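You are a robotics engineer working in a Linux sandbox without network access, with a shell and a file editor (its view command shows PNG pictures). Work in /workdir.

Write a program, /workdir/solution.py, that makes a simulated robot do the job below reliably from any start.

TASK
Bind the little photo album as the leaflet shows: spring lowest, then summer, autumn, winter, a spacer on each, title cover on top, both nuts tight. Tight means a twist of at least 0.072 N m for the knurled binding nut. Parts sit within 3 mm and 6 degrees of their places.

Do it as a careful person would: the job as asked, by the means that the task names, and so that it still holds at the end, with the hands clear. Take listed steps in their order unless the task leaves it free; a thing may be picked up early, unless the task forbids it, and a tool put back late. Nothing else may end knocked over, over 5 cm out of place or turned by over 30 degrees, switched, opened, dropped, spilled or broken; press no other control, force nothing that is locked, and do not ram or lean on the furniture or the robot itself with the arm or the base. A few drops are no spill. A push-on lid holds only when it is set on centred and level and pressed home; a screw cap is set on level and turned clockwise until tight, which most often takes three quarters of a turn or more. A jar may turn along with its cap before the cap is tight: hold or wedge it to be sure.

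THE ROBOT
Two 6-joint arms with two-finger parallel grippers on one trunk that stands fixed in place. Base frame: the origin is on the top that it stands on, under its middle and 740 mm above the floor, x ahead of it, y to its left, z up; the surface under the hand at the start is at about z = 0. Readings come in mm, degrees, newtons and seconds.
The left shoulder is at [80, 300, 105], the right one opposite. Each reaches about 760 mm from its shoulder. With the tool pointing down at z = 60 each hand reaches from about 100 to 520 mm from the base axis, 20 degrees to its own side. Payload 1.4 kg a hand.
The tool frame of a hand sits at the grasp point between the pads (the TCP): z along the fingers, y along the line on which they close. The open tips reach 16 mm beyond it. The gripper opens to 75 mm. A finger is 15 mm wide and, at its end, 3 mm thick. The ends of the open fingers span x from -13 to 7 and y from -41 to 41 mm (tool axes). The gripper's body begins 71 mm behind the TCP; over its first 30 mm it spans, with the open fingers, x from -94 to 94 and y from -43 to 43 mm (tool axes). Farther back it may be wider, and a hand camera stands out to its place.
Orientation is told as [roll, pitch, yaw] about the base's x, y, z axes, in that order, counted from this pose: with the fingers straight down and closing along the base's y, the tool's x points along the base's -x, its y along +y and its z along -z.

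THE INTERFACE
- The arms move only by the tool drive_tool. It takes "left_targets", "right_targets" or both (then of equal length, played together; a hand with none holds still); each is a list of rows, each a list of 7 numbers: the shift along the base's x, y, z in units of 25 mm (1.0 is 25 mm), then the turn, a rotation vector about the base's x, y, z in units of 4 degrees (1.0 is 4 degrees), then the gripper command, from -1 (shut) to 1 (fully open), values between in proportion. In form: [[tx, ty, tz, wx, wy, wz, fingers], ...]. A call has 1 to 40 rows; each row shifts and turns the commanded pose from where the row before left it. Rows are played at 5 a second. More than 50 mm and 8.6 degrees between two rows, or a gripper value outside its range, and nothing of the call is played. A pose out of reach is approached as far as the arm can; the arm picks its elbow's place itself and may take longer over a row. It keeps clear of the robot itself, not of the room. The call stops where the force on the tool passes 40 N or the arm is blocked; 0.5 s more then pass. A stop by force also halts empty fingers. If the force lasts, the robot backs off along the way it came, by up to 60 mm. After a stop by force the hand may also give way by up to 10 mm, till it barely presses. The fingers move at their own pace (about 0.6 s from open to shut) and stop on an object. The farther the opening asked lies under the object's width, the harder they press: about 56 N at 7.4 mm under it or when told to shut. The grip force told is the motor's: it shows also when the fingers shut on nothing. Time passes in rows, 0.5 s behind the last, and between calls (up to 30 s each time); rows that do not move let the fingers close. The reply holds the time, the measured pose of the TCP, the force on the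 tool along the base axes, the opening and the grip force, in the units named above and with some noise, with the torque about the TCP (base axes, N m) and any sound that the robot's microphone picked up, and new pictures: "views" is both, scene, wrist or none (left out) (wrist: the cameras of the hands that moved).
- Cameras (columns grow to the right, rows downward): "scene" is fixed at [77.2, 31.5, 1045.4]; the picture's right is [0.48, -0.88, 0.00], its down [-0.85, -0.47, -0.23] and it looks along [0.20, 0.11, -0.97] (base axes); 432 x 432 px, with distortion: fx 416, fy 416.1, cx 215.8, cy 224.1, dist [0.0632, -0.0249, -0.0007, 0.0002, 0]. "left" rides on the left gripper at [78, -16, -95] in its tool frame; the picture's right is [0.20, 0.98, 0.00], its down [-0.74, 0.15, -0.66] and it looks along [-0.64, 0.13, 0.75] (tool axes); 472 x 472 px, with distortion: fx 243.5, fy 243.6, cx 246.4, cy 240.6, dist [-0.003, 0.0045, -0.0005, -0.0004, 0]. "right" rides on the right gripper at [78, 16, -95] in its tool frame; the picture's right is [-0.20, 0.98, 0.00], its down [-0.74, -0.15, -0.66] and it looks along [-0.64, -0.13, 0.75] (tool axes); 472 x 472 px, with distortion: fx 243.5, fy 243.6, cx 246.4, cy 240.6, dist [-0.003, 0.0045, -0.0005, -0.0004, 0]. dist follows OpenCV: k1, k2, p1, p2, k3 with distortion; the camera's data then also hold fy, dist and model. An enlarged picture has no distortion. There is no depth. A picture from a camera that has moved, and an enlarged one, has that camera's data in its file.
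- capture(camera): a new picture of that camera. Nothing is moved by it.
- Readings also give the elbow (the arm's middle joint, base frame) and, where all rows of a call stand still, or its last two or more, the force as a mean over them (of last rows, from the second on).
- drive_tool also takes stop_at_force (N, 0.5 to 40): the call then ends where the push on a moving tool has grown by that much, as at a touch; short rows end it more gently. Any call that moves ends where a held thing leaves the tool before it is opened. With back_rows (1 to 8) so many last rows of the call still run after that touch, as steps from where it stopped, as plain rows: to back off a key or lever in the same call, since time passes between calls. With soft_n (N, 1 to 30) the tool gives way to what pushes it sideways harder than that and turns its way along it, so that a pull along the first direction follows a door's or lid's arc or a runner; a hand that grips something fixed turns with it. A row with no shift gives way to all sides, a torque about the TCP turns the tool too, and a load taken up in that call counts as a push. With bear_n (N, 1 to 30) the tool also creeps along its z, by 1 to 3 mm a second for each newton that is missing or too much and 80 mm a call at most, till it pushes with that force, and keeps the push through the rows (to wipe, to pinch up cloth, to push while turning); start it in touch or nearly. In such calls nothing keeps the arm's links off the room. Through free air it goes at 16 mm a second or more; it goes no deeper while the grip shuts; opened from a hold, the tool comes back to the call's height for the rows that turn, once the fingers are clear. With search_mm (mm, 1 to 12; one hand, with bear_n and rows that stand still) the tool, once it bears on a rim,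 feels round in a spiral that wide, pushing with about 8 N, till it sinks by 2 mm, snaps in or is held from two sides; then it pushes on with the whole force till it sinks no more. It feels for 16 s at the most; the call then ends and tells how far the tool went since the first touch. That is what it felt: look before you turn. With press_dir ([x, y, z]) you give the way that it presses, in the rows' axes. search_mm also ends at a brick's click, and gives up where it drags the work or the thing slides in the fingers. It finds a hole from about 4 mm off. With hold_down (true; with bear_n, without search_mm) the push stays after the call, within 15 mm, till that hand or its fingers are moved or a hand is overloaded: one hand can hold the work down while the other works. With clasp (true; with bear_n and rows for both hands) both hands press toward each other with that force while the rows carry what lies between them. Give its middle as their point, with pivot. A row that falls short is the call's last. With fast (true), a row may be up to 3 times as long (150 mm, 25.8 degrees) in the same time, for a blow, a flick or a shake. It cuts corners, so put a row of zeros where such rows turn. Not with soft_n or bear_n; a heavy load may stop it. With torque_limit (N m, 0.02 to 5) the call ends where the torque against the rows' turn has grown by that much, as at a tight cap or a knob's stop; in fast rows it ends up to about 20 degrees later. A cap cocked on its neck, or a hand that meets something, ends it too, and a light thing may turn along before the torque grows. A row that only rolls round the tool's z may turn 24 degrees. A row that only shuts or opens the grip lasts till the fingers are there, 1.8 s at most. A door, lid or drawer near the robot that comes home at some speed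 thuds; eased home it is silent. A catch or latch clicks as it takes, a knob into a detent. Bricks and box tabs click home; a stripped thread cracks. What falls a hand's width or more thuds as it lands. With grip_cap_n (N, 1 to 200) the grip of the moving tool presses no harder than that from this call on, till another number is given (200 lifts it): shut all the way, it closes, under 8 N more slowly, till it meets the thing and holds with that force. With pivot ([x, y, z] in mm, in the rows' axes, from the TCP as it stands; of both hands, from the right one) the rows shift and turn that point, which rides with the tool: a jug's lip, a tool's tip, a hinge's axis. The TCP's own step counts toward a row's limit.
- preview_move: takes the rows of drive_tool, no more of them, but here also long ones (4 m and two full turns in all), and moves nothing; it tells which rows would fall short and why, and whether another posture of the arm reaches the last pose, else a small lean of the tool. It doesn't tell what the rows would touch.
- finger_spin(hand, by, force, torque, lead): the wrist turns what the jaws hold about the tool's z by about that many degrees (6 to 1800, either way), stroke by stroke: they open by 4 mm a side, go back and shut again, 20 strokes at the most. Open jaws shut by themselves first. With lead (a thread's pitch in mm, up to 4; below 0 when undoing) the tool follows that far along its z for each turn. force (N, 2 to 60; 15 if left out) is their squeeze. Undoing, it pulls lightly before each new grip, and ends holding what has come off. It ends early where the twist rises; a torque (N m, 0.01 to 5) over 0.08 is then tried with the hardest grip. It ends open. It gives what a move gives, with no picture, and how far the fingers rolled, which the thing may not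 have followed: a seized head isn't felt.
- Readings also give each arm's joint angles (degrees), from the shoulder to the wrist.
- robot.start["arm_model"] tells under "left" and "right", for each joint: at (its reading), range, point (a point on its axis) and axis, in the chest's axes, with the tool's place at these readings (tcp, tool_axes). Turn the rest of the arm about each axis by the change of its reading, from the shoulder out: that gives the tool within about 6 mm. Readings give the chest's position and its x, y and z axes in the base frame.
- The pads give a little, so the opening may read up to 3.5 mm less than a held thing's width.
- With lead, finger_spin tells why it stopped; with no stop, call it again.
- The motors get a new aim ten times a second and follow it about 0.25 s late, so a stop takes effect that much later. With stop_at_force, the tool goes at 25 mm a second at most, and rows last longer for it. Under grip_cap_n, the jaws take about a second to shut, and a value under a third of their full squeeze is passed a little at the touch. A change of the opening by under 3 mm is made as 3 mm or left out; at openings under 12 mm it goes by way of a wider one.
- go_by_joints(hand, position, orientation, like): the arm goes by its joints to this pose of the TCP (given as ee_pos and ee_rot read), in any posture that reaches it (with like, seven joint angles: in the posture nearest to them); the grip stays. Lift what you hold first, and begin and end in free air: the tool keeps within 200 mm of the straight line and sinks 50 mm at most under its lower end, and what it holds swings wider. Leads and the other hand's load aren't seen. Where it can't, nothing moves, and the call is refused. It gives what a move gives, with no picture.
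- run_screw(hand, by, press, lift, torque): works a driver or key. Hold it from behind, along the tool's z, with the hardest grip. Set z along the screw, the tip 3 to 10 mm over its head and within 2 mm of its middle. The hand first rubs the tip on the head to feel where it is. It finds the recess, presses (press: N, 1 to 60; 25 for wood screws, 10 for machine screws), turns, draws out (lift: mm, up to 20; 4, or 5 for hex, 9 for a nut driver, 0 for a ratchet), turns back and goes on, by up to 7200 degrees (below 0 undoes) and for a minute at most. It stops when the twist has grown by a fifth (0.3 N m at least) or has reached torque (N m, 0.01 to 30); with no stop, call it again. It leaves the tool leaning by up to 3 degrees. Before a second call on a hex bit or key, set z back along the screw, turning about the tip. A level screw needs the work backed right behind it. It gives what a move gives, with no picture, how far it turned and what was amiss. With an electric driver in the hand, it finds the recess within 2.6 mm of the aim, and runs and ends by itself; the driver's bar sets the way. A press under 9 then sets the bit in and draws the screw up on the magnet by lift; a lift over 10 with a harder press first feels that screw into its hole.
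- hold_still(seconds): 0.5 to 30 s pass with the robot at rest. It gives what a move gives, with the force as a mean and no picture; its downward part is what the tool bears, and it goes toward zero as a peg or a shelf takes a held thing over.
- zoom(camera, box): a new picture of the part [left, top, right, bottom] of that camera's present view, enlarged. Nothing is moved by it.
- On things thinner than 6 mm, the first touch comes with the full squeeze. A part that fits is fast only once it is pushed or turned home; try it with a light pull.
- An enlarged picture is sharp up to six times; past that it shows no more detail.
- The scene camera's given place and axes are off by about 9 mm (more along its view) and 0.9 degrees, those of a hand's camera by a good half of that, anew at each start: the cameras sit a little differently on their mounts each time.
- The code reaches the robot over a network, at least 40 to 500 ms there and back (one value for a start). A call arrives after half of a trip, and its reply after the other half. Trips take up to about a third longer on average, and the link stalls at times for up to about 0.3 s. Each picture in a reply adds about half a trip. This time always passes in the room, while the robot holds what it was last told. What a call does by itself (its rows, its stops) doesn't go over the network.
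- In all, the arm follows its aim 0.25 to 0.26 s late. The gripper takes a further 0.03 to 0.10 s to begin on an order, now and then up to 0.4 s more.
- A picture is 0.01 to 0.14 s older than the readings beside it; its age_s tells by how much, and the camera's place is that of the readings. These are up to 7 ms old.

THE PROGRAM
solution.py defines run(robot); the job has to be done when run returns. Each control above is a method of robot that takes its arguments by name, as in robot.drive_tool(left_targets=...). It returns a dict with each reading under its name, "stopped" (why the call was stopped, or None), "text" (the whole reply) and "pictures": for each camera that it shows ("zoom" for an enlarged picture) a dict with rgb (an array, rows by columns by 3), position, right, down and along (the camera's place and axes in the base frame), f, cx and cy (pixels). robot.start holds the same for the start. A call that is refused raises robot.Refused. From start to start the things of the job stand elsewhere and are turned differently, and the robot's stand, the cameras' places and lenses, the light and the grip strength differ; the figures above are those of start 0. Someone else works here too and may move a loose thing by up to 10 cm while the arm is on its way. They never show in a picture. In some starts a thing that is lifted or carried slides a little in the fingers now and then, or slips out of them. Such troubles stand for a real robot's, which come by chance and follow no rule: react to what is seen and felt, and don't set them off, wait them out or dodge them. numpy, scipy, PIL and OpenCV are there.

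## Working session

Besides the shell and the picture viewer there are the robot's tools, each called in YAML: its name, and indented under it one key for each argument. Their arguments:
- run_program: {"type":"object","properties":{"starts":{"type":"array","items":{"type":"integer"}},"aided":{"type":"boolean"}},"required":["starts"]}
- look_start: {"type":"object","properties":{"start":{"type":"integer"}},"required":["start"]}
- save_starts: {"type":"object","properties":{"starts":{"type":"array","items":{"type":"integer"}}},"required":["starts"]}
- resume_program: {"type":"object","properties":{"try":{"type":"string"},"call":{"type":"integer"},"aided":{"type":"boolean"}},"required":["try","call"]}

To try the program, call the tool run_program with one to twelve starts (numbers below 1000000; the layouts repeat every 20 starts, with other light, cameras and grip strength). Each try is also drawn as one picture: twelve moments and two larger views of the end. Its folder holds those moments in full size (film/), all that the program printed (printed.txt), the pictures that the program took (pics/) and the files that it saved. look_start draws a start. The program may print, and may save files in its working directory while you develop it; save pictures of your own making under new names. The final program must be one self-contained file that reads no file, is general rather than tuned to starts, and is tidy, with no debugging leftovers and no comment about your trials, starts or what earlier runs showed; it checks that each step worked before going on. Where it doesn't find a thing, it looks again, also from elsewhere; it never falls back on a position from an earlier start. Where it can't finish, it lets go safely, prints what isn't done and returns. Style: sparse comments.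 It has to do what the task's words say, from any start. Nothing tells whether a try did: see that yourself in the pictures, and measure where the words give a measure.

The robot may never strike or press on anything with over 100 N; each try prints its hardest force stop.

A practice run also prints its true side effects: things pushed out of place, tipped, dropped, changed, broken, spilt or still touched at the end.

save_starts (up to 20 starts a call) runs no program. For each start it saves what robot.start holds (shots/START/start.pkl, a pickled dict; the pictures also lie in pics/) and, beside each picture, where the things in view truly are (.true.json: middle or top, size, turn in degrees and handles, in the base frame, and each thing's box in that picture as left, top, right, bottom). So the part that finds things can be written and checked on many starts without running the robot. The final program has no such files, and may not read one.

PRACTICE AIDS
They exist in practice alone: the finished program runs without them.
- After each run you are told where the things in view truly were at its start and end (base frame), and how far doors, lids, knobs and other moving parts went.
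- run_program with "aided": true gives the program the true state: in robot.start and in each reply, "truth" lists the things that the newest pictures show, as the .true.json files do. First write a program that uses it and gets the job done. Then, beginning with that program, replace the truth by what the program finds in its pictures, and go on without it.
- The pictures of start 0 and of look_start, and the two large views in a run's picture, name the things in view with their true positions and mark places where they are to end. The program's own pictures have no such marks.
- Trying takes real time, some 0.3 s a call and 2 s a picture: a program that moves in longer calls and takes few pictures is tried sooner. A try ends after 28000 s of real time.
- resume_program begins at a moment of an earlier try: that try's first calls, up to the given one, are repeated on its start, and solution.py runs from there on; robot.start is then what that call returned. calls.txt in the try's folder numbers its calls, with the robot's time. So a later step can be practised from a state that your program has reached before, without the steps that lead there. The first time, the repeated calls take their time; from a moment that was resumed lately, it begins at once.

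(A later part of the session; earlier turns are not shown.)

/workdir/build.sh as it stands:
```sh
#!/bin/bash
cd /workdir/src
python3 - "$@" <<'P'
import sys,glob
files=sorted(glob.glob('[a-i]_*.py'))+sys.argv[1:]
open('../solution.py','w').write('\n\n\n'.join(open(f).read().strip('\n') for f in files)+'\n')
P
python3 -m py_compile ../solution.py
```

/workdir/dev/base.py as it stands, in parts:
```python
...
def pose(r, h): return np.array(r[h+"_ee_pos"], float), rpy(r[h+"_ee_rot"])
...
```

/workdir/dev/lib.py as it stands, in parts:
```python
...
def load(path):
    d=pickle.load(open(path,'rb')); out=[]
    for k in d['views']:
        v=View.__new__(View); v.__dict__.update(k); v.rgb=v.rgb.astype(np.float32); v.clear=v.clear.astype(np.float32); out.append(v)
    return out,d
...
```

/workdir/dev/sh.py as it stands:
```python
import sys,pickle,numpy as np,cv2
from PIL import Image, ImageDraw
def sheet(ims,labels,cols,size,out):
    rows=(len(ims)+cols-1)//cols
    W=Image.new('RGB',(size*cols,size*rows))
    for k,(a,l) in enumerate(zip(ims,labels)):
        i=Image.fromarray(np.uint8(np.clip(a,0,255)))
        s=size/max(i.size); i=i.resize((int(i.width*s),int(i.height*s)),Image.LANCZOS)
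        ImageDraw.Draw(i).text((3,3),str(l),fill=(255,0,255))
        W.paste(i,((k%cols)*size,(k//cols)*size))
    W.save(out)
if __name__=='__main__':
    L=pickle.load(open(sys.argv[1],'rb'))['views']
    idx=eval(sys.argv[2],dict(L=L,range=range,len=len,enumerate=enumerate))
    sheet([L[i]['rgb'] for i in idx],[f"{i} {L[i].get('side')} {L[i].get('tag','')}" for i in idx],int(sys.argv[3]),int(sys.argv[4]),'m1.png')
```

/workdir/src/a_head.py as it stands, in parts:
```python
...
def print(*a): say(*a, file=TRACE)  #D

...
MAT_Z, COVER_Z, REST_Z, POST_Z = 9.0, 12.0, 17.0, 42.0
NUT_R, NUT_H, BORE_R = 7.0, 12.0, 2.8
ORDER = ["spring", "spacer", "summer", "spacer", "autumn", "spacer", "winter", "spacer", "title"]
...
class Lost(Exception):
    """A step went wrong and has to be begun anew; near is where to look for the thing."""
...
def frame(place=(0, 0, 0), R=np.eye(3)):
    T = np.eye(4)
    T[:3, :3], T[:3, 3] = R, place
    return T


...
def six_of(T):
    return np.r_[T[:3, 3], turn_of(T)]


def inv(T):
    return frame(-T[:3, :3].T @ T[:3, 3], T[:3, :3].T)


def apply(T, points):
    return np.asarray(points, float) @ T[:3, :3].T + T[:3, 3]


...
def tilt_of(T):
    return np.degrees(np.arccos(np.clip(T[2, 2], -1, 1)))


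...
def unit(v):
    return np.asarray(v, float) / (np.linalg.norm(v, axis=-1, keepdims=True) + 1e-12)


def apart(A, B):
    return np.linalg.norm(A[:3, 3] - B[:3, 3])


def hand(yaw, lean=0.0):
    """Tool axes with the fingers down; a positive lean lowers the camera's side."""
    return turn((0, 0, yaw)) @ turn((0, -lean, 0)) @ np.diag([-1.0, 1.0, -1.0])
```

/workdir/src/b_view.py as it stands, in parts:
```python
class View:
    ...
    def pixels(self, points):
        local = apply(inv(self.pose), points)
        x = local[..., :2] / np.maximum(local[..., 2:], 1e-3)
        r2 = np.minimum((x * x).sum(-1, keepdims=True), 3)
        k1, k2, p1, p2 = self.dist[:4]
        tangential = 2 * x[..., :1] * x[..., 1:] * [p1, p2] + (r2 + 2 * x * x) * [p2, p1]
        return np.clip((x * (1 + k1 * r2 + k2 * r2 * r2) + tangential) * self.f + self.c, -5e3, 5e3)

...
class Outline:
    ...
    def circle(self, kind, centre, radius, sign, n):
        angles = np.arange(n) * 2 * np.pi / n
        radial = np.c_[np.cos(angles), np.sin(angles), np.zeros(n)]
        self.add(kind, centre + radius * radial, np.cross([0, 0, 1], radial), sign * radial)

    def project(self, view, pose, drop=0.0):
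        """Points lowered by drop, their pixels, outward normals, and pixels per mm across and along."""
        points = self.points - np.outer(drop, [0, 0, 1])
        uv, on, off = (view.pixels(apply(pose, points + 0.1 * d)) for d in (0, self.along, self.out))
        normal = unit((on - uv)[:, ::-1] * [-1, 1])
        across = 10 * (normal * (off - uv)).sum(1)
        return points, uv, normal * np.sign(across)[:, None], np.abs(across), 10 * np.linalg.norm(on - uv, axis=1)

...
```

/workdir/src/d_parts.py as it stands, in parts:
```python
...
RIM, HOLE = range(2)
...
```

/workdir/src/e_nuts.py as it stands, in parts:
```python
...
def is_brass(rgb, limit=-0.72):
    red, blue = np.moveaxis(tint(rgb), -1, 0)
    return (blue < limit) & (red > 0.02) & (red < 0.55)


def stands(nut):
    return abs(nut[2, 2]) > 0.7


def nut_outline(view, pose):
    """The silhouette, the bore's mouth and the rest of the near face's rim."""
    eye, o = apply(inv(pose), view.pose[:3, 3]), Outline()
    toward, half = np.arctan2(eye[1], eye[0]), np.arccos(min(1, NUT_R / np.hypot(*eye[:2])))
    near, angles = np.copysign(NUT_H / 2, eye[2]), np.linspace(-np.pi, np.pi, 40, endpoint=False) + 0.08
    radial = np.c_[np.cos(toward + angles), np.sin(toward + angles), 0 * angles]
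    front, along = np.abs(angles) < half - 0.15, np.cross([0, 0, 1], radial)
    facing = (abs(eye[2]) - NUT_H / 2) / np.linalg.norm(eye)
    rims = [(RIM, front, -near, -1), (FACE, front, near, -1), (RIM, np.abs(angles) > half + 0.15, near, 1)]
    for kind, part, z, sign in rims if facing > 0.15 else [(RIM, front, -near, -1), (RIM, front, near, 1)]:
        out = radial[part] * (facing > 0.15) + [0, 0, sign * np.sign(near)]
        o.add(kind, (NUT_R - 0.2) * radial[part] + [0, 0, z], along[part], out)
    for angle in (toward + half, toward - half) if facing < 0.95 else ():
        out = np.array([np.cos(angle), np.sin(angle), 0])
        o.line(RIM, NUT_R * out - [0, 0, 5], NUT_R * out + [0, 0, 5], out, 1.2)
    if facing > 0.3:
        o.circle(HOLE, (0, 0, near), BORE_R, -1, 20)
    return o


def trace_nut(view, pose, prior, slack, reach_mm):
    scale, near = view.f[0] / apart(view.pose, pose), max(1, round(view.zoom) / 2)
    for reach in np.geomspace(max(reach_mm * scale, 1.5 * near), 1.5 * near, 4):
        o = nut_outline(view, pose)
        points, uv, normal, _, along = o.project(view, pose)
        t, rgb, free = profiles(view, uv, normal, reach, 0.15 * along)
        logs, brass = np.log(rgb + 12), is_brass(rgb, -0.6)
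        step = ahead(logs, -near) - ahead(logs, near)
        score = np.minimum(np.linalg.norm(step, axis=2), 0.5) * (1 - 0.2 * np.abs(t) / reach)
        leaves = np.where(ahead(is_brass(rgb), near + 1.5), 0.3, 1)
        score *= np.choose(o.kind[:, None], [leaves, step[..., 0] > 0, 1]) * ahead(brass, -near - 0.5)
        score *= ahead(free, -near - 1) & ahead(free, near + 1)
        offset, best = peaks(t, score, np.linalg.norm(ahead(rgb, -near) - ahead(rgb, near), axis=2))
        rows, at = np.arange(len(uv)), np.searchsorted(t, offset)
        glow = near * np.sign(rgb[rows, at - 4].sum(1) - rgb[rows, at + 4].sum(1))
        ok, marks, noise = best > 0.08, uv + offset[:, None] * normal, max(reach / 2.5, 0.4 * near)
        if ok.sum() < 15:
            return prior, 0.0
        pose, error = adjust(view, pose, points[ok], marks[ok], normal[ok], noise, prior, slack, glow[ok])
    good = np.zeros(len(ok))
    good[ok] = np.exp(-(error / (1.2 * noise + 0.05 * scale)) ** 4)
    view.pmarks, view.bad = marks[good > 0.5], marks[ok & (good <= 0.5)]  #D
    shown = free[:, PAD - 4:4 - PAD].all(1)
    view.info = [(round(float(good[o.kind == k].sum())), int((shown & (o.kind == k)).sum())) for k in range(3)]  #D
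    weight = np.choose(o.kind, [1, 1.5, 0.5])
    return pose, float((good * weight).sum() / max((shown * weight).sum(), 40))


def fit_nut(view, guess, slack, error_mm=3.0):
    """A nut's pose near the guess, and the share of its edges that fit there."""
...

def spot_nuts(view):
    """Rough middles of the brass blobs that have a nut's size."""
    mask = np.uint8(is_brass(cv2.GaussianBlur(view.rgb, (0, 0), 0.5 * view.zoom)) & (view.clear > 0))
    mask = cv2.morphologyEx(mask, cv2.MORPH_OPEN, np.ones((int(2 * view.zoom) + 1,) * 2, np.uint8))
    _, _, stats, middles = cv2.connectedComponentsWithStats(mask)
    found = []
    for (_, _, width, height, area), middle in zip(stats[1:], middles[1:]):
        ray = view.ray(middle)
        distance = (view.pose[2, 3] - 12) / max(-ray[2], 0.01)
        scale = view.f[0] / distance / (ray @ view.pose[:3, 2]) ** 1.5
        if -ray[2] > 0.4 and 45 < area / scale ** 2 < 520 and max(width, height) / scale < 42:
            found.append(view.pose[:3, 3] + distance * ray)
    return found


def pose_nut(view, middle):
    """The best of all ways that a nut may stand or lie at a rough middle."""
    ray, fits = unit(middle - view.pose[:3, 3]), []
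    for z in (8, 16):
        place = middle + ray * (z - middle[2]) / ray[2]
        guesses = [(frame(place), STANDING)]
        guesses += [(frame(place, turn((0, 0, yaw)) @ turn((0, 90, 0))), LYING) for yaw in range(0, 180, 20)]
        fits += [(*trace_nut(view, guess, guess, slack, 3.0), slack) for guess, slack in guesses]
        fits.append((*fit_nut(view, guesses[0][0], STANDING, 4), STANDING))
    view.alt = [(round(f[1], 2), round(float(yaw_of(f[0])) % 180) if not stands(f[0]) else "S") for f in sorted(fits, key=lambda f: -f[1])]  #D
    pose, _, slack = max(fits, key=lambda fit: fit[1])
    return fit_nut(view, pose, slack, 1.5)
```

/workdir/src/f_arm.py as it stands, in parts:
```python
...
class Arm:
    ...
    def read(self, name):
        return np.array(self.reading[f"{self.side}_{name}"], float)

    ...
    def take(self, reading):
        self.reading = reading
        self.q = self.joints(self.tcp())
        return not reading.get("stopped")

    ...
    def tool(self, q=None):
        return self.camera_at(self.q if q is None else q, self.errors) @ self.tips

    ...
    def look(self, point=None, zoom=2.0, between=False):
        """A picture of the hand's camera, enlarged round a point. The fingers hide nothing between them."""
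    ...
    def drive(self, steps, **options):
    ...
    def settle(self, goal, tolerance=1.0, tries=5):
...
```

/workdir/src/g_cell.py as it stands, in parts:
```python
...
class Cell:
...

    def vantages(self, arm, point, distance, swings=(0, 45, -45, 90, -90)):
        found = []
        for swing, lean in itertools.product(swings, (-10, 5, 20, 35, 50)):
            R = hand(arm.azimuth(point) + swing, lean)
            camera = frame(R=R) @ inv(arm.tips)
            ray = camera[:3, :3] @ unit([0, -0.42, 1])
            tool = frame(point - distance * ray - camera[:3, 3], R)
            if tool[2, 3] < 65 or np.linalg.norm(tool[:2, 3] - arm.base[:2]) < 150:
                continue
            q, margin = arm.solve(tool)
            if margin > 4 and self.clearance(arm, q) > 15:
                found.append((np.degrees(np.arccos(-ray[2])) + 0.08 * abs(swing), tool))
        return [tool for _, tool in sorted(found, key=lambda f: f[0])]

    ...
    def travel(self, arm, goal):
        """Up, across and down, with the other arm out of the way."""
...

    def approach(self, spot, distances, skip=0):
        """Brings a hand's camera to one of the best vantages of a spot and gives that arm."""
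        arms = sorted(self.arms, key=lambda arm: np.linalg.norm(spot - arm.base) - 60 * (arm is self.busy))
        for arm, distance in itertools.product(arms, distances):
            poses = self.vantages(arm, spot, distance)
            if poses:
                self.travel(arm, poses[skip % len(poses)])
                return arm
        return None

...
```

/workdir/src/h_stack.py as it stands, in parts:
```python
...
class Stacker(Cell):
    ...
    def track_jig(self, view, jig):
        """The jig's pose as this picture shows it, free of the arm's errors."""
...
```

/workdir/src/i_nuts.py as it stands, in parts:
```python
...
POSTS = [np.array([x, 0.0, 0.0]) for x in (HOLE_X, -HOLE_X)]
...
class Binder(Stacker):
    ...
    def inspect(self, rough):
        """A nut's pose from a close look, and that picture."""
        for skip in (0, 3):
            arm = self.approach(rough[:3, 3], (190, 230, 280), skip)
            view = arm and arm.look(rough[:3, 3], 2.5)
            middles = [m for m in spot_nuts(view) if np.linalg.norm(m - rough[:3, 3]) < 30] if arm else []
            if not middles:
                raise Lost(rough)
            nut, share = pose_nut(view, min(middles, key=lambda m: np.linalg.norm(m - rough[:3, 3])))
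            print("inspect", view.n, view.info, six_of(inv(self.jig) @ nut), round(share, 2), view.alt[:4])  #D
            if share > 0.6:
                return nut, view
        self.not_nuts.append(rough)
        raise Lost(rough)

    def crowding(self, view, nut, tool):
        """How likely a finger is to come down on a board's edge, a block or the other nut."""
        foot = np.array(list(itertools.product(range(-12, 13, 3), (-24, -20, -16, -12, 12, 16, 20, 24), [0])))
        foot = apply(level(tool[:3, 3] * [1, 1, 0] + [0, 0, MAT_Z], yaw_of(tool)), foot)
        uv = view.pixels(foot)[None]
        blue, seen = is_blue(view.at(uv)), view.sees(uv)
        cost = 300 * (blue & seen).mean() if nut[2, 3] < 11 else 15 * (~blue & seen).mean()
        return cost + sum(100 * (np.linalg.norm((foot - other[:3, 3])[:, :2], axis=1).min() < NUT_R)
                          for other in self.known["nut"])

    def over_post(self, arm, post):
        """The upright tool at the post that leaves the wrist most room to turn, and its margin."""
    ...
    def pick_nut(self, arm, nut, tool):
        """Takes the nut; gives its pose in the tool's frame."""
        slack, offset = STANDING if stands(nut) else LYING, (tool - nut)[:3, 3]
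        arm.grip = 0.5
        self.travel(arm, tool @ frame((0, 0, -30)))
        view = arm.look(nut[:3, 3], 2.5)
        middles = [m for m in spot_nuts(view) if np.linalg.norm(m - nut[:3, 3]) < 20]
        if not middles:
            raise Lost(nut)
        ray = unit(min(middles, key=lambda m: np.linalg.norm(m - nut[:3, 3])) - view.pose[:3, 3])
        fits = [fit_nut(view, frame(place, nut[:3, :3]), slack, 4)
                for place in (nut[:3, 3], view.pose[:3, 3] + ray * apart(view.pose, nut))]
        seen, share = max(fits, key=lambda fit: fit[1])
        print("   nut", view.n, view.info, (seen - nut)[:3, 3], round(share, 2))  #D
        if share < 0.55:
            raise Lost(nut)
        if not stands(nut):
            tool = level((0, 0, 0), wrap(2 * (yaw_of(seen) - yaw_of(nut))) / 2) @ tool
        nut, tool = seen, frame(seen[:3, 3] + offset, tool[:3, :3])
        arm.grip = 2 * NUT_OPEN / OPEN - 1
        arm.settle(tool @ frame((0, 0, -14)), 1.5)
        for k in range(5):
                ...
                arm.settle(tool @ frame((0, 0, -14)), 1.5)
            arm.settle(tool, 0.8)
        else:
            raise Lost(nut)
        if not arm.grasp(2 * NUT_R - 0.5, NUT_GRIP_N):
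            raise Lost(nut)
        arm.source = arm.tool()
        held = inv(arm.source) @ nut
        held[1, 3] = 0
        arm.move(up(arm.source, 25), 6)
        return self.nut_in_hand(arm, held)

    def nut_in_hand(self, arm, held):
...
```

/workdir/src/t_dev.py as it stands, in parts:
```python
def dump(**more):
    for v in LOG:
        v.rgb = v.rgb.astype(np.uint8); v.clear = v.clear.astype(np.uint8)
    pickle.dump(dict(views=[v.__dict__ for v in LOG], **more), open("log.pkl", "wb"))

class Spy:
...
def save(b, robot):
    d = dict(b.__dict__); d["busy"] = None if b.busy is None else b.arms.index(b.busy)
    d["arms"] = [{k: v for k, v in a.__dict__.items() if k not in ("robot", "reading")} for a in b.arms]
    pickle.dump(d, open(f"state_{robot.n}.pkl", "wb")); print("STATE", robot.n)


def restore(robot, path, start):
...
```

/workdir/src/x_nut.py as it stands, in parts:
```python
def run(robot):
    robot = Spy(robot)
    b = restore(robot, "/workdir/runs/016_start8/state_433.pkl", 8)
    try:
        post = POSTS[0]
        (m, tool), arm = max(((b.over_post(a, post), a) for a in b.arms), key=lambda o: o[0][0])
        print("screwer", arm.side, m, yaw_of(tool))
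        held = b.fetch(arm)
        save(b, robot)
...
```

View /workdir/dev/m1.png

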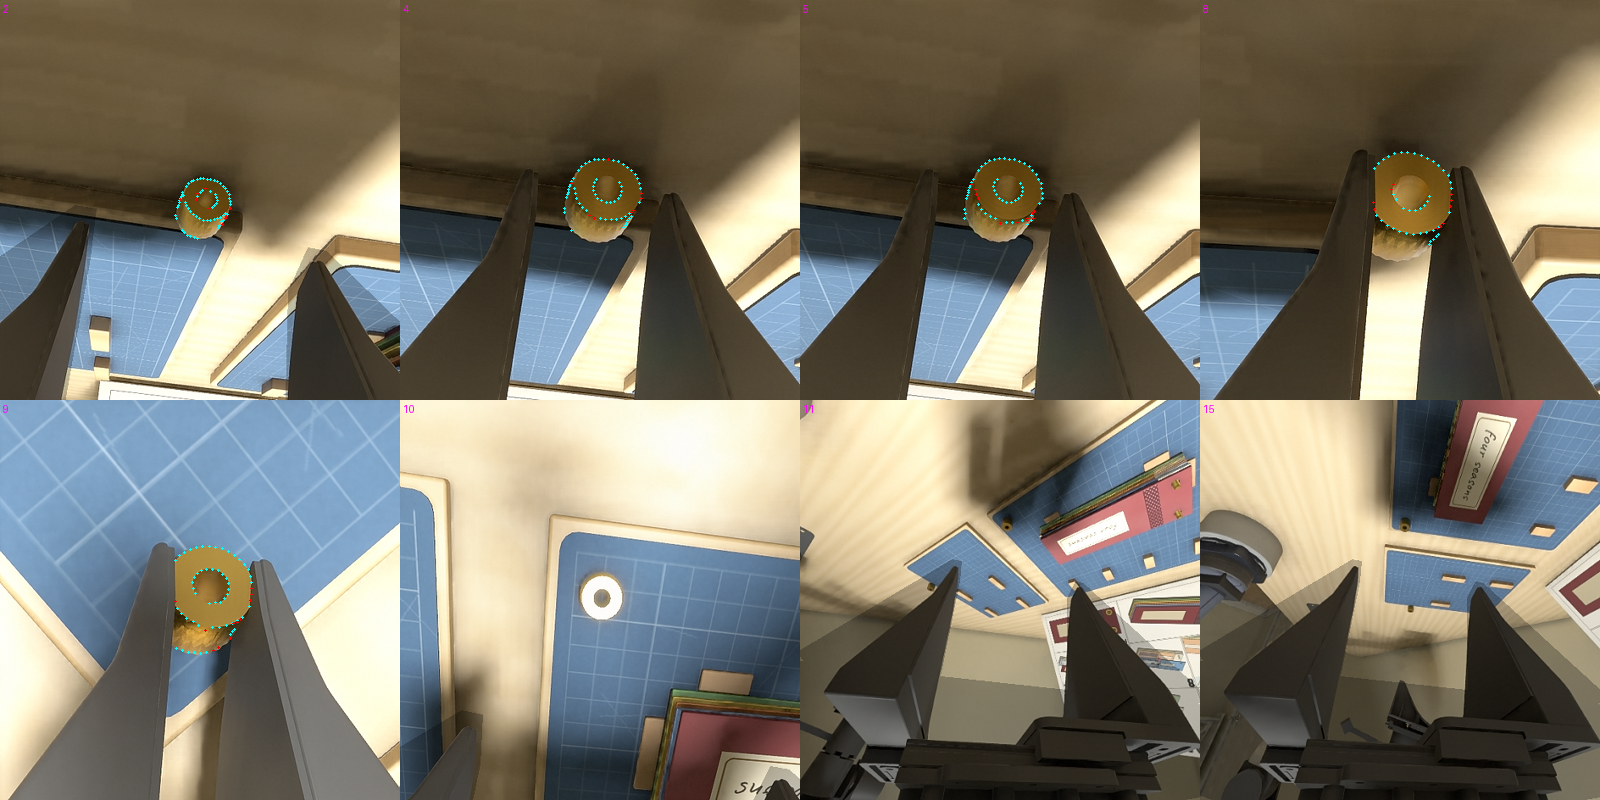

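```bash
cd /workdir && python3 - <<'E'
def sub(p,a,b):
    s=open(p).read(); assert a in s,(p,a); open(p,'w').write(s.replace(a,b))
e='src/e_nuts.py'; g='src/g_cell.py'; n='src/i_nuts.py'
sub(e,'''def stands(nut):''','''def is_glare(rgb):
    return rgb[..., :2].min(-1) > 215


def stands(nut):''')
sub(e,'''logs, brass = np.log(rgb + 12), is_brass(rgb, -0.6)''','''logs, brass = np.log(rgb + 12), is_brass(rgb, -0.55) | is_glare(rgb)''')
sub(e,'''[leaves, step[..., 0] > 0, 1]''','''[leaves, np.where(step[..., 0] > 0, 1, 0.6), 1]''')
sub(e,'''    weight = np.choose(o.kind, [1, 1.5, 0.5])
''','''    weight = np.choose(o.kind, [1, 1.5, 0.7])
    if (o.kind == HOLE).any() and view.zoom > 2.8:
        weight *= np.where(points[:, 2] == points[-1, 2], 1, 0.25)
''')
sub(e,'''max((shown * weight).sum(), 40))''','''max((shown * weight).sum(), 0.6 * weight.sum()))''')
sub(e,'''def spot_nuts(view):
    """Rough middles of the brass blobs that have a nut's size."""
    mask = np.uint8(is_brass(cv2.GaussianBlur(view.rgb, (0, 0), 0.5 * view.zoom)) & (view.clear > 0))
    mask = cv2.morphologyEx(mask, cv2.MORPH_OPEN, np.ones((int(2 * view.zoom) + 1,) * 2, np.uint8))
''','''def spot_nuts(view, glaring=False):
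    """Rough middles of the brass blobs that have a nut's size."""
    rgb = cv2.GaussianBlur(view.rgb, (0, 0), 0.5 * view.zoom)
    mask = np.uint8((is_brass(rgb) | is_glare(rgb) & glaring) & (view.clear > 0))
    mask = cv2.morphologyEx(mask, cv2.MORPH_OPEN, np.ones((int(2.4 * view.zoom),) * 2, np.uint8))
''')
sub(e,'45 < area','35 < area')
sub(e,'''def pose_nut(''','''def spot_near(view, rough, within):
    """The blob nearest to a rough place, or None."""
    for glaring in (False, True):
        middles = [m for m in spot_nuts(view, glaring) if np.linalg.norm(m - rough[:3, 3]) < within]
        if middles:
            return min(middles, key=lambda m: np.linalg.norm(m - rough[:3, 3]))
    return None


def pose_nut(''')
sub(g,'swings=(0, 45, -45, 90, -90)):','swings=(0, 45, -45, 90, -90), slant=0):')
sub(g,'found.append((np.degrees(np.arccos(-ray[2])) + 0.08','found.append((abs(np.degrees(np.arccos(-ray[2])) - slant) + 0.08')
sub(g,'def approach(self, spot, distances, skip=0):','def approach(self, spot, distances, skip=0, slant=0):')
sub(g,'''            poses = self.vantages(arm, spot, distance)
            if poses:
                self.travel(arm, poses[skip''','''            poses = self.vantages(arm, spot, distance, slant=slant)
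            if poses:
                self.travel(arm, poses[skip''')
s=open(n).read()
i=s.index('        for skip in (0, 3):'); j=s.index('    def crowding')
s=s[:i]+'''        blobs = 0
        for skip in (0, 2, 5):
            arm = self.approach(rough[:3, 3], (190, 230, 280), skip, 30)
            view = arm and arm.look(rough[:3, 3], 2.5)
            middle = arm and spot_near(view, rough, 30)
            if middle is not None:
                blobs += 1
                nut, share = pose_nut(view, middle)
                print("inspect", view.n, view.info, six_of(inv(self.jig) @ nut), round(share, 2), view.alt[:4])  #D
                if share > 0.6:
                    return nut, view
            elif skip and not blobs:
                raise Lost(rough)
        self.not_nuts.append(rough)
        raise Lost(rough)

'''+s[j:]
s=s.replace('''        middles = [m for m in spot_nuts(view) if np.linalg.norm(m - nut[:3, 3]) < 20]
        if not middles:
            raise Lost(nut)
        ray = unit(min(middles, key=lambda m: np.linalg.norm(m - nut[:3, 3])) - view.pose[:3, 3])
        fits = [fit_nut(view, frame(place, nut[:3, :3]), slack, 4)
                for place in (nut[:3, 3], view.pose[:3, 3] + ray * apart(view.pose, nut))]
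        seen, share = max(fits, key=lambda fit: fit[1])
        print("   nut", view.n, view.info,''','''        places, middle = [nut[:3, 3]], spot_near(view, nut, 25)
        if middle is not None:
            places.append(view.pose[:3, 3] + unit(middle - view.pose[:3, 3]) * apart(view.pose, nut))
        fits = [fit_nut(view, frame(place, nut[:3, :3]), slack, 4) for place in places]
        seen, share = max(fits, key=lambda fit: fit[1])
        print("   nut", view.n, getattr(view, "info", None),''')
open(n,'w').write(s)
E
./build.sh t_dev.py x_nut.py
```

```text
(no output)
```

resume_program:
  try: "016_start8"
  call: 433

```text
start 8: the program crashed; ended at 888 s after 72 calls; force stops 0; side effects: none; picture: runs/018_start8/film.png
truly, at the start (base frame, mm): green album page middle [337.0, -60.0, 20.0], turned -91.0 degrees; spacer strip middle [417.0, 271.0, 19.0], turned -90.0 degrees; yellow album page middle [408.0, 463.0, 20.0], turned -90.0 degrees; spacer strip middle [417.0, 213.0, 19.0], turned -90.0 degrees; orange album page middle [424.0, -61.0, 20.0], turned -91.0 degrees; spacer strip middle [417.0, 155.0, 19.0], turned -90.0 degrees; blue album page middle [321.0, 464.0, 20.0], turned -90.0 degrees; spacer strip middle [417.0, 97.0, 19.0], turned -90.0 degrees; title cover middle [234.0, 464.0, 19.0], turned -90.0 degrees; knurled binding nut middle [277.0, -144.0, 15.0], turned -23.0 degrees; knurled binding nut middle [208.0, 12.0, 6.0], turned 87.0 degrees; blue craft board middle [337.0, -60.0, 9.0], turned -91.0 degrees; blue craft board middle [321.0, 464.0, 9.0], turned -90.0 degrees; blue craft board middle [342.0, 184.0, 9.0], turned -90.0 degrees; back cover middle [302.0, 184.0, 26.0], turned -90.0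 degrees
truly, at the end (base frame, mm): green album page middle [294.0, 169.0, 14.0], turned -87.0 degrees; spacer strip middle [292.0, 231.0, 15.0], turned -87.0 degrees; yellow album page middle [295.0, 168.0, 19.0], turned -87.0 degrees; spacer strip middle [292.0, 231.0, 20.0], turned -87.0 degrees; orange album page middle [295.0, 169.0, 24.0], turned -87.0 degrees; spacer strip middle [291.0, 232.0, 25.0], turned -87.0 degrees; blue album page middle [295.0, 169.0, 29.0], turned -87.0 degrees; spacer strip middle [291.0, 232.0, 30.0], turned -87.0 degrees; title cover middle [294.0, 168.0, 33.0], turned -88.0 degrees; knurled binding nut middle [277.0, -144.0, 15.0], turned -23.0 degrees; knurled binding nut middle [321.0, 269.0, 15.0], turned -169.0 degrees; blue craft board middle [335.0, 171.0, 9.0], turned -87.0 degrees; back cover middle [295.0, 168.0, 26.0], turned -87.0 degrees; blue craft board middle [321.0, 464.0, 9.0], turned -90.0 degrees; leaflet middle [607.0, 184.0, 133.0], turned -90.0 degrees; blue craft board middle [337.0, -60.0, 9.0], turned -91.0 degrees
Traceback (most recent call last):
  File "solution.py", line 1467, in run
    v = arm.look(); jig = b.track_jig(v, jig)
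                          ~~~~~~~~~~~^^^^^^^^
  File "solution.py", line 1108, in track_jig
    raise Lost(view.tool)
<run_path>.Lost: [[  0.76   0.65   0.01 326.21]
 [  0.64  -0.76   0.07 247.35]
 [  0.05  -0.04  -1.    29.76]
 [  0.     0.     0.     1.  ]]
```

```bash
cd /workdir; grep -v -e settle -e "   jig" runs/018_start8/trace.txt | tail -n +14 | cut -c1-900
```

```text
plan nut left 5 -51.2718816303019 180.0 True True 0
   nut 8 [(31, 52), (20, 20), (16, 16)] [-1.26 -0.63  0.93] 0.79
   nut 9 [(27, 52), (20, 20), (16, 16)] [0.64 0.84 0.56] 1.3 0.88
   grip error [  0.32  -0.68 -13.24] [ 0.23  0.3  -0.08]
   nut 10 [(29, 52), (20, 20), (15, 16)] [0.53 0.47 0.37] 1.2 0.89
   grip error [0.62 0.14 0.55] [-0.05  0.08 -0.07]
   width 12.5 16.7
   in hand 11 [(25, 52), (15, 20), (13, 16)] [-0.    0.03 -1.   -0.54  0.35 -2.98] 0.73
STATE 480
   in hand 12 [(23, 52), (19, 20), (13, 16)] [ 0.01  0.03 -1.   -0.98  0.51 -2.38] 0.79
   offset [ 1.7  -0.99 15.39] [ 0.9 -0.7  0.1] 0.4
   in hand 15 [(22, 52), (19, 20), (13, 16)] [ 0.01  0.03 -1.   -1.7   0.76 -1.45] 0.79
   offset [0.82 0.87 1.03] [ 0.5 -1.1  0.7] 0.0
   in hand 18 [(22, 52), (19, 20), (13, 16)] [ 0.01  0.03 -1.   -2.09  0.91 -0.94] 0.78
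   offset [ 0.39  1.15 -1.59] [-0.2 -1.1  1. ] 0.0
   in hand 21 [(23, 52), (19, 20), (13, 16)] [ 0.02  0.03 -1.   -2.38  0.98 -0.61] 0.8
   offset [ 1.41  0.93 -4.12] [-0.4  0.   0.6] 0.2
STATE 500
time: 833.4
left_ee_pos: [324.2, 243.4, 51.1]
left_ee_rot: [-0.1, -0.6, -137.7]
left_force: [0.4, -0.3, -0.2]
left_mean force: [0.52, -0.32, 0.13]
left_torque: [0.11, -0.05, 0.0]
left_grip_width: 4.1
left_grip_force: 9.2
left_joint angles: [20.1, -2.5, 0.0, 124.1, 58.7, 89.5, -117.6]
left_elbow: [68.1, 297.1, 369.0]
right_ee_pos: [278.4, -296.8, 168.4]
right_ee_rot: [0.9, -17.1, -2.5]
right_force: [-0.2, 0.2, -0.1]
right_mean force: [-0.16, 0.06, -0.03]
right_torque: [-0.02, -0.01, -0.02]
right_grip_width: 75.1
right_grip_force: 0.0
right_joint angles: [0.2, -16.9, 0.0, 108.5, 71.3, 89.9, 2.6]
right_elbow: [3.0, -299.8, 358.0]
chest position: [-0.0, -0.2, 104.9]
chest axes: [[1.0, 0.0, 0.0], [0.0, 1.0, 0.0], [0.0, 0.0, 1.0]]
stops so far: 1
fingers rolled: 100.0
strokes: 2
stopped: the grip shut on nothing {'stopped': 'the grip shut on nothing', 'time': 833.4, 'stops so far': 1, 'fingers rolled': 100.0, 'strokes': 2, 'pictures': {}}
   nut 25 None [0. 0. 0.] 0.1 0.0
[19. -0. 46.  0.  0.  0.] [  21.33    1.47   33.64 -166.72  -66.11    1.49]
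time: 887.4
left_ee_pos: [325.2, 245.0, 46.9]
left_ee_rot: [-1.6, 3.2, -139.4]
left_force: [-0.8, -0.5, 0.7]
left_mean force: [-0.06, 0.18, 0.11]
left_torque: [-0.01, -0.03, 0.01]
left_grip_width: 0.0
left_grip_force: 0.2
left_joint angles: [22.2, -2.5, 0.0, 125.8, 56.7, 93.6, -117.1]
left_elbow: [68.1, 297.1, 369.0]
right_ee_pos: [278.5, -296.9, 168.5]
right_ee_rot: [0.9, -17.1, -2.5]
right_force: [-0.6, 0.2, 0.8]
right_mean force: [-0.19, 0.11, -0.36]
right_torque: [-0.04, -0.02, -0.01]
right_grip_width: 75.1
right_grip_force: 0.1
right_joint angles: [0.2, -16.9, 0.0, 108.5, 71.3, 89.8, 2.6]
right_elbow: [3.0, -299.8, 358.0]
chest position: [-0.0, -0.2, 104.9]
chest axes: [[1.0, 0.0, 0.0], [0.0, 1.0, 0.0], [0.0, 0.0, 1.0]]
stops so far: 1
fingers rolled: 0.0
strokes: 0
stopped: the grip shut on nothing {'stopped': 'the grip shut on nothing', 'time': 887.4, 'stops so far': 1, 'fingers rolled': 0.0, 'strokes': 0, 'pictures': {}}
```

```bash
cd /workdir/dev && cat > t.py <<'E'
from lib import *
V,d=load('../runs/018_start8/log.pkl'); ims=[]; idx=[11,12,14,17,20,23,21,24]
for i in idx:
    v=V[i]; im=cv2.resize(255*(v.rgb/255)**.8,None,fx=2,fy=2,interpolation=cv2.INTER_CUBIC)
    for name,c in (('pmarks',(0,255,255)),('bad',(255,0,0))):
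        for m in getattr(v,name,[]): cv2.circle(im,tuple(int(a) for a in (m+.5)*2),2,c,-1)
    if hasattr(v,'jig'):
        for x in (19,-19):
            for z in (42,34): cv2.circle(im,tuple(int(a) for a in (v.pixels(apply(v.jig,(x,0,z)))+.5)*2),3,(0,255,0),-1)
    ims.append(im[222:722,222:722] if i!=24 else im)
sheet(ims,idx,4,400,'m1.png')
E
python3 t.py
```

```text
(no output)
```

View /workdir/dev/m1.png

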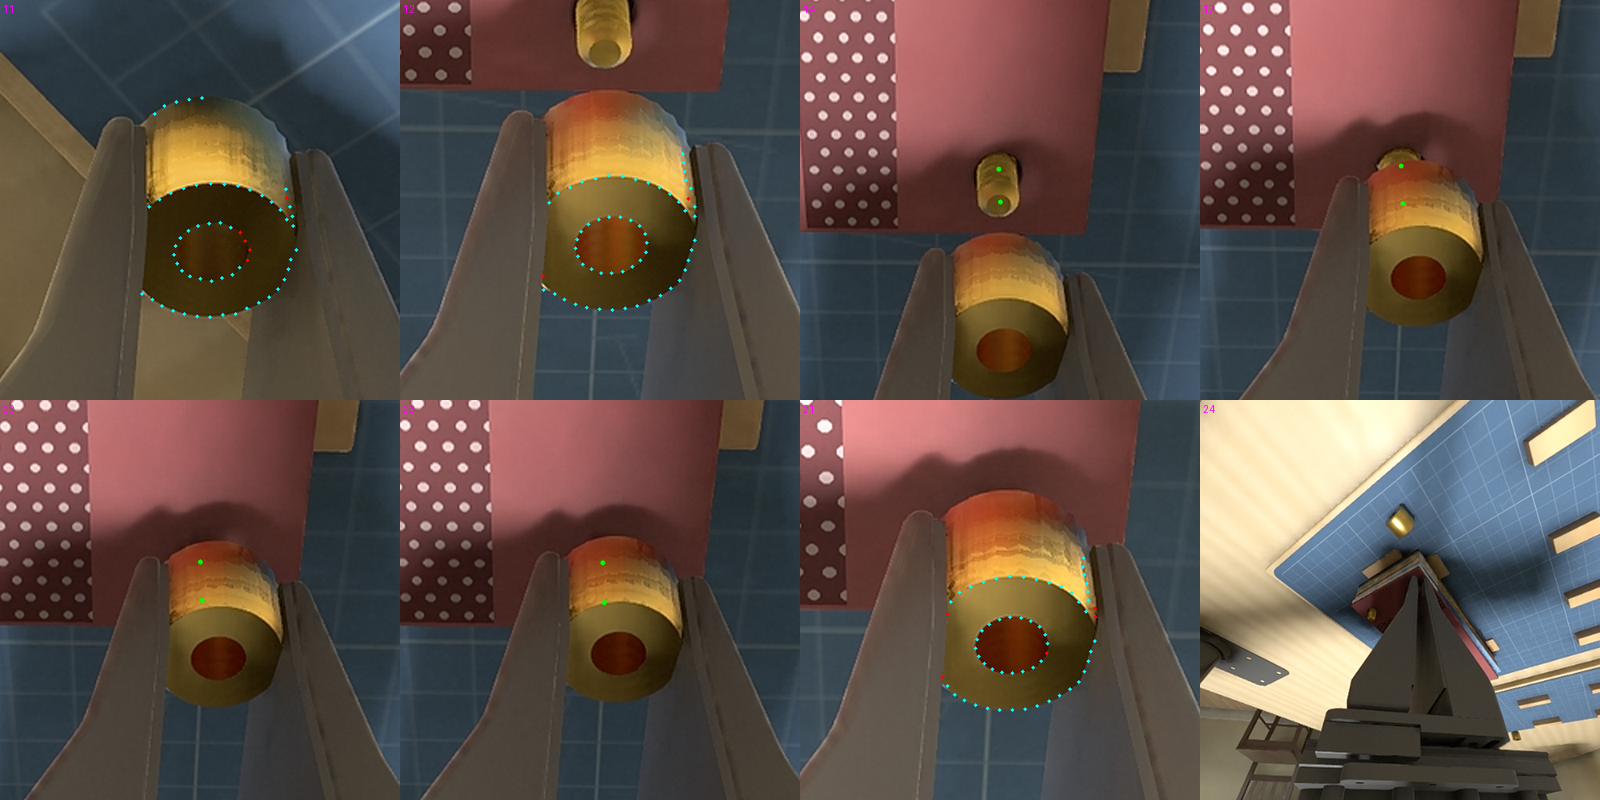

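```bash
cd /workdir/dev && grep -e inspect ../runs/018_start8/trace.txt | cut -c1-130; grep -e "   jig" ../runs/018_start8/trace.txt | cut -c1-130; cat > t.py <<'E'
from lib import *
V,d=load('../runs/018_start8/log.pkl')
for v in V:
    if not hasattr(v,'calls') or v.calls[-1][0]!='nut': continue
    pose=v.calls[-1][5][0]
    if not stands(pose) or v.calls[-1][5][1]<.5: continue
    o=nut_outline(v,pose); pts,uv,nrm,_,_=o.project(v,pose)
    M=np.r_[v.pmarks]; D=np.linalg.norm(M[:,None]-uv[None],axis=2); k=D.argmin(1); ok=(D.min(1)<2)&(pts[k,2]==pts[-1,2]); k=k[ok]; M=M[ok]
    top=apply(pose,(0,0,pts[-1,2])); z0=top[2]
    if v.n<=10: ray=unit(top-v.pose[:3,3]); top=top+ray*(21-top[2])/ray[2]
    def res(x):
        P=pts[k]*[1,1,0]; r=np.choose(o.kind[k],[x[2],x[3],x[4]]); P=unit(P)*r[:,None]
        return ((v.pixels(P@pose[:3,:3].T+top+[x[0],x[1],0])-M)*nrm[k]).sum(1)
    def res2(x): return res([x[0],x[1],x[2],x[3],x[2]])
    f=least_squares(res2,[0,0,7,2.8],loss='soft_l1',f_scale=.4)
    print(v.n,round(v.zoom,1),round(apart(v.pose,pose)),'fit top z',round(z0,1),f.x[2:],(f.x[2]/f.x[3]).round(3),np.median(np.abs(f.fun)).round(2),(inv(v.tool)@frame(top))[:3,3],v.width)
E
python3 t.py
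```

```text
inspect 1 [(48, 52), (0, 0), (0, 0)] [ -95.7  -236.31    8.16    2.63   91.51   -2.62] 0.92 [(0.93, 175), (0.78, 173), (0.58, 178)
inspect 7 [(30, 52), (20, 20), (15, 16)] [ -57.27 -171.3    11.72   -0.1     0.61    1.31] 0.75 [(0.75, 'S'), (0.75, 'S'), (0.75, 
   jig 13 ([190, 208], [31, 87], 0.99, 0.08) [-0.21  1.35  0.21  0.08 -0.04  0.14]
   jig 16 ([171, 191], [28, 78], 1.0, 0.07) [ 0.07 -0.29 -0.05 -0.   -0.01 -0.01]
   jig 19 ([170, 194], [28, 83], 1.0, 0.07) [-0.04 -0.23  0.03 -0.01  0.01 -0.09]
   jig 22 ([166, 190], [27, 79], 1.0, 0.08) [-0.22 -0.99 -0.25  0.    0.03 -0.17]
   jig 24 ([238, 212], [24, 76], 0.98, 0.06) [ 0.86  0.08 -0.11 -0.12  0.07  0.09]
   jig 26 None None
   jig 26 None None
   jig 26 ([25, 43], [12, 20], 0.45, 0.69) None
6 4.0 132 fit top z 37.3 [7.66 3.24] 2.367 0.24 [-5.3   3.39 10.27] 12.5
7 2.5 195 fit top z 17.7 [6.65 2.82] 2.362 0.13 [ 13.08 -10.65  68.34] 74.8
8 2.5 157 fit top z 18.7 [6.66 2.83] 2.354 0.13 [ 1.13 -2.86 22.31] 56.8
9 3.0 141 fit top z 19.2 [6.67 2.85] 2.34 0.13 [0.8  0.49 2.95] 26.7
10 3.0 130 fit top z 19.6 [6.68 2.86] 2.337 0.14 [  0.41  -0.31 -10.47] 26.7
11 4.0 130 fit top z 39.8 [6.76 2.91] 2.326 0.25 [-0.57  0.54 -8.98] 12.5
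12 4.0 130 fit top z 69.6 [6.73 2.88] 2.337 0.26 [-0.95  0.71 -8.37] 12.5
15 4.0 132 fit top z 55.2 [6.8  2.91] 2.339 0.27 [-1.65  0.96 -7.44] 12.5
18 4.0 132 fit top z 52.7 [6.8  2.91] 2.338 0.23 [-2.01  1.07 -6.94] 12.5
21 4.0 133 fit top z 49.8 [6.8 2.9] 2.346 0.28 [-2.25  1.15 -6.61] 12.5
```

```bash
cd /workdir/dev && cat > t.py <<'E'
from lib import *
V,d=load('../runs/018_start8/log.pkl'); ims=[]
for i in (12,14):
    v=V[i]; jig=V[14].jig; c=v.pixels(apply(jig,(19,0,39))); s=8
    im=cv2.resize(cv2.getRectSubPix(v.rgb,(75,75),(float(c[0]),float(c[1]))),None,fx=s,fy=s,interpolation=cv2.INTER_CUBIC)
    ims.append(im.copy())
    a=np.linspace(0,6.28,30)
    for r,z,col in ((1.9,42,(0,255,0)),(2.5,41.3,(0,255,255)),(3,33.8,(255,255,255))):
        for m in v.pixels(apply(jig,np.c_[19+r*np.cos(a),r*np.sin(a),0*a+z])): cv2.circle(im,tuple(int(x) for x in (m-c+37.5)*s),1,col,-1)
    ims.append(im)
sheet(ims,range(4),4,400,'m1.png')
E
python3 t.py
```

```text
(no output)
```

View /workdir/dev/m1.png

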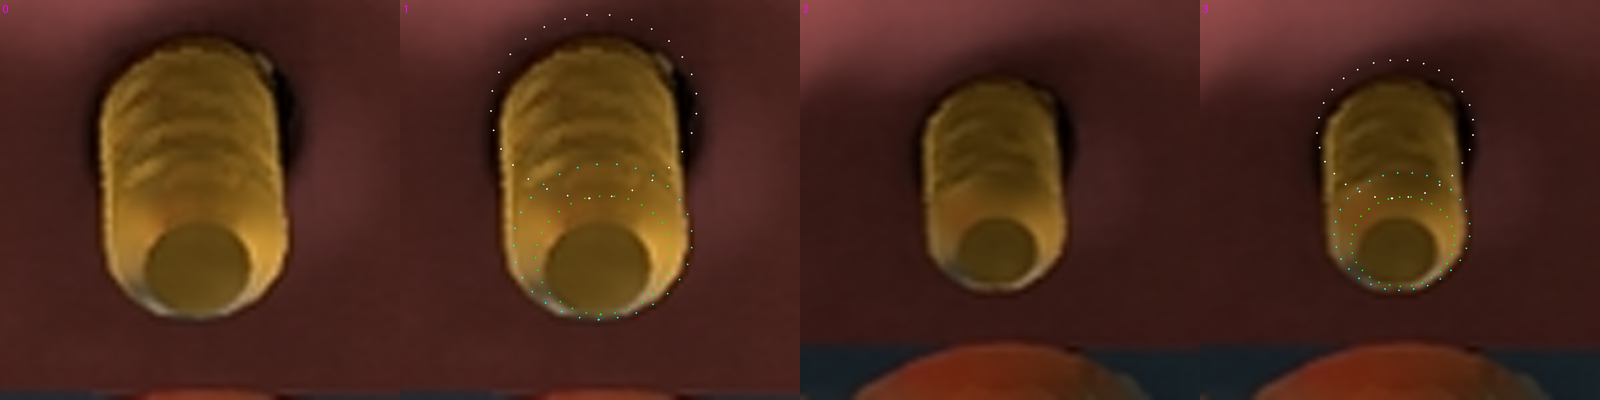

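```bash
cd /workdir && sed -n '1p;433,435p;478,482p' runs/018_start8/calls.txt; python3 - <<'E'
def sub(p,a,b):
    s=open(p).read(); assert a in s,(p,a); open(p,'w').write(s.replace(a,b))
sub('src/e_nuts.py','(NUT_R - 0.2) * radial','FACE_R * radial')
sub('src/a_head.py','NUT_R, NUT_H, BORE_R = 7.0, 12.0, 2.8','NUT_R, NUT_H, FACE_R, BORE_R = 7.0, 12.0, 6.67, 2.85')
sub('src/i_nuts.py','''        held[1, 3] = 0
''','')
E
cat > src/x_nut.py <<'E'
def run(robot):
    robot = Spy(robot)
    b = restore(robot, "/workdir/runs/018_start8/state_480.pkl", 8)
    try:
        post = POSTS[0]
        (m, tool), arm = max(((b.over_post(a, post), a) for a in b.arms), key=lambda o: o[0][0])
        held = b.nut_in_hand(arm, frame((0, 0.5, -3.5), hand(0)))
        jig, end = b.jig, np.array([0, 0, -6.0])
        def goal(z): return frame(apply(jig, post + [0, 0, z]) - tool[:3, :3] @ apply(held, end), tool[:3, :3])
        def see():
            nonlocal held, jig
            held, view = b.nut_in_hand(arm, held), arm.look()
            jig = b.track_jig(view, jig)
            offset = apply(inv(jig) @ view.tool @ held, end) - post - [0, 0, POST_Z]
            print("   offset", offset, arm.read("force"), round(180 - tilt_of(view.tool), 1), arm.read("ee_pos"))
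            return offset
        b.travel(arm, goal(POST_Z + 10))
        for k in range(7):
            o = see()
            if np.linalg.norm(o[:2]) < 0.5 and o[2] < 3: break
            arm.settle(goal(POST_Z + 1.5), 0.5, 3)
        for k in range(6):
            arm.drive([[0, 0, -(2 + 1.5 * k), 0, 0, 0], np.zeros(6), np.zeros(6)]); see()
            if abs(arm.read("force")[2]) > 5: break
        b.held, b.seen = held, jig
        save(b, robot)
        for k in range(3):
            r = robot.drive_tool(left_targets=[[0, 0, -0.01, 0, 0, -2, -1]] * 5 + [[0] * 6 + [-1]] * 2)
            arm.take(r); print("turn", r["stopped"], arm.read("torque"), arm.read("ee_rot"), r.get("sound"), r.get("sounds"), r["text"][-120:].replace("\n", "|")); see()
    finally:
        dump(jig=b.jig)
E
./build.sh t_dev.py x_nut.py
```

```text
1 2.2 s drive_tool
433 654.3 s zoom
434 656.5 s drive_tool
435 662.3 s drive_tool
478 753.7 s drive_tool
479 756.3 s drive_tool
480 756.5 s zoom
481 759.1 s drive_tool
482 763.2 s drive_tool
```

resume_program:
  try: "018_start8"
  call: 480

```text
start 8: the program ran to its end; ended at 786 s after 28 calls; force stops 0; side effects: book nut is still touched; picture: runs/019_start8/film.png
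truly, at the start (base frame, mm): green album page middle [337.0, -60.0, 20.0], turned -91.0 degrees; spacer strip middle [417.0, 271.0, 19.0], turned -90.0 degrees; yellow album page middle [408.0, 463.0, 20.0], turned -90.0 degrees; spacer strip middle [417.0, 213.0, 19.0], turned -90.0 degrees; orange album page middle [424.0, -61.0, 20.0], turned -91.0 degrees; spacer strip middle [417.0, 155.0, 19.0], turned -90.0 degrees; blue album page middle [321.0, 464.0, 20.0], turned -90.0 degrees; spacer strip middle [417.0, 97.0, 19.0], turned -90.0 degrees; title cover middle [234.0, 464.0, 19.0], turned -90.0 degrees; knurled binding nut middle [277.0, -144.0, 15.0], turned -23.0 degrees; knurled binding nut middle [208.0, 12.0, 6.0], turned 87.0 degrees; blue craft board middle [337.0, -60.0, 9.0], turned -91.0 degrees; blue craft board middle [321.0, 464.0, 9.0], turned -90.0 degrees; blue craft board middle [342.0, 184.0, 9.0], turned -90.0 degrees; back cover middle [302.0, 184.0, 26.0], turned -90.0 degrees
truly, at the end (base frame, mm): green album page middle [302.0, 185.0, 15.0], turned -91.0 degrees; spacer strip middle [303.0, 248.0, 15.0], turned -90.0 degrees; yellow album page middle [302.0, 185.0, 20.0], turned -90.0 degrees; spacer strip middle [303.0, 248.0, 20.0], turned -91.0 degrees; orange album page middle [302.0, 185.0, 24.0], turned -91.0 degrees; spacer strip middle [303.0, 248.0, 25.0], turned -91.0 degrees; blue album page middle [303.0, 185.0, 29.0], turned -91.0 degrees; spacer strip middle [303.0, 247.0, 30.0], turned -91.0 degrees; title cover middle [301.0, 184.0, 33.0], turned -91.0 degrees; knurled binding nut middle [277.0, -144.0, 15.0], turned -23.0 degrees; knurled binding nut middle [322.0, 247.0, 45.0], turned -152.0 degrees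; back cover middle [303.0, 184.0, 26.0], turned -90.0 degrees; blue craft board middle [342.0, 184.0, 9.0], turned -90.0 degrees; blue craft board middle [321.0, 464.0, 9.0], turned -90.0 degrees; leaflet middle [607.0, 184.0, 133.0], turned -90.0 degrees; blue craft board middle [337.0, -60.0, 9.0], turned -91.0 degrees
```

```bash
cd /workdir; grep -v -e settle -e "in hand" runs/019_start8/trace.txt | cut -c1-220; grep "in hand" runs/019_start8/trace.txt | sed -n '1p;4p;$p'
```

```text
   jig 2 ([184, 195], [30, 91], 0.99, 0.07) [-0.49  1.03 -0.08  0.08 -0.02  0.12]
   offset [ 2.25 -0.33 12.35] [ 0.2 -0.2  0.1] 0.5 [323.9 245.3  73.3]
   jig 4 ([172, 190], [28, 77], 0.99, 0.06) [ 0.26 -0.07  0.15 -0.02  0.   -0.04]
   offset [0.13 0.27 1.09] [ 0.2 -0.5  0.6] 0.2 [321.7 246.   62.3]
   jig 6 ([171, 189], [27, 81], 1.0, 0.07) [-0.01  0.14 -0.01  0.02  0.03 -0.  ]
   offset [ 0.4   0.35 -1.58] [0.2 0.  0.4] 0.3 [321.7 245.7  60. ]
   jig 8 ([172, 178], [26, 73], 0.99, 0.08) [ 0.02 -0.19  0.09 -0.02 -0.05 -0.01]
   offset [ 2.51 -0.11 -4.81] [ 0.6 -0.4  1.3] 0.2 [323.3 245.4  56.8]
   jig 10 ([170, 179], [26, 74], 0.99, 0.07) [ 0.28 -0.27 -0.34 -0.01 -0.05 -0.04]
   offset [ 2.7  -0.08 -5.13] [ 1.6 -0.5  5.3] 0.1 [323.4 245.1  56.4]
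STATE 499
turn None [-0.02 -0.09  0.07] [ -1.4  -0.7 -51.2] None None est position: [-0.0, -0.2, 104.9]|chest axes: [[1.0, 0.0, 0.0001], [0.0, 1.0, 0.0], [-0.0001, 0.0, 1.0]]|stops so far: 1
   jig 12 ([169, 166], [66, 84], 0.99, 0.05) [ 0.01  0.37 -0.1   0.06  0.04 -0.07]
   offset [ 3.28 -2.2  -6.56] [ 0.5 -0.7  5. ] 0.5 [323.7 244.1  56.3]
turn None [-0.09 -0.12 -0.01] [ -1.   -0.6 -91.2] None None est position: [-0.0, -0.2, 104.9]|chest axes: [[1.0, 0.0, 0.0001], [0.0, 1.0, 0.0], [-0.0001, 0.0, 1.0]]|stops so far: 1
   jig 14 ([203, 189], [93, 64], 0.99, 0.06) [0.23 0.28 0.03 0.03 0.03 0.01]
   offset [ 1.47 -3.33 -6.74] [ 0.1 -1.8  5. ] 1.1 [323.1 242.6  56.6]
turn None [-0.06  0.03  0.05] [  -0.4    0.1 -131.2] None None ition: [-0.0, -0.2, 104.9]|chest axes: [[1.0, 0.0, 0.0001], [0.0, 1.0, 0.0001], [-0.0001, -0.0001, 1.0]]|stops so far: 1
   jig 16 ([238, 225], [25, 77], 0.99, 0.06) [ 0.26  0.24 -0.13  0.03  0.02  0.14]
   offset [-1.14 -2.93 -6.98] [ 0.  -1.7  7.4] 1.2 [322.4 243.3  56.7]
   in hand 0 [(23, 52), (19, 20), (13, 16)] [-0.01  0.01 -1.    0.05  0.49 -3.63] 0.79
   in hand 5 [(22, 52), (20, 20), (13, 16)] [ 0.02  0.   -1.   -0.53  0.66 -3.03] 0.8
   in hand 15 [(21, 52), (20, 20), (13, 16)] [ 0.06  0.02 -1.   -2.73  0.89 -1.2 ] 0.81
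```

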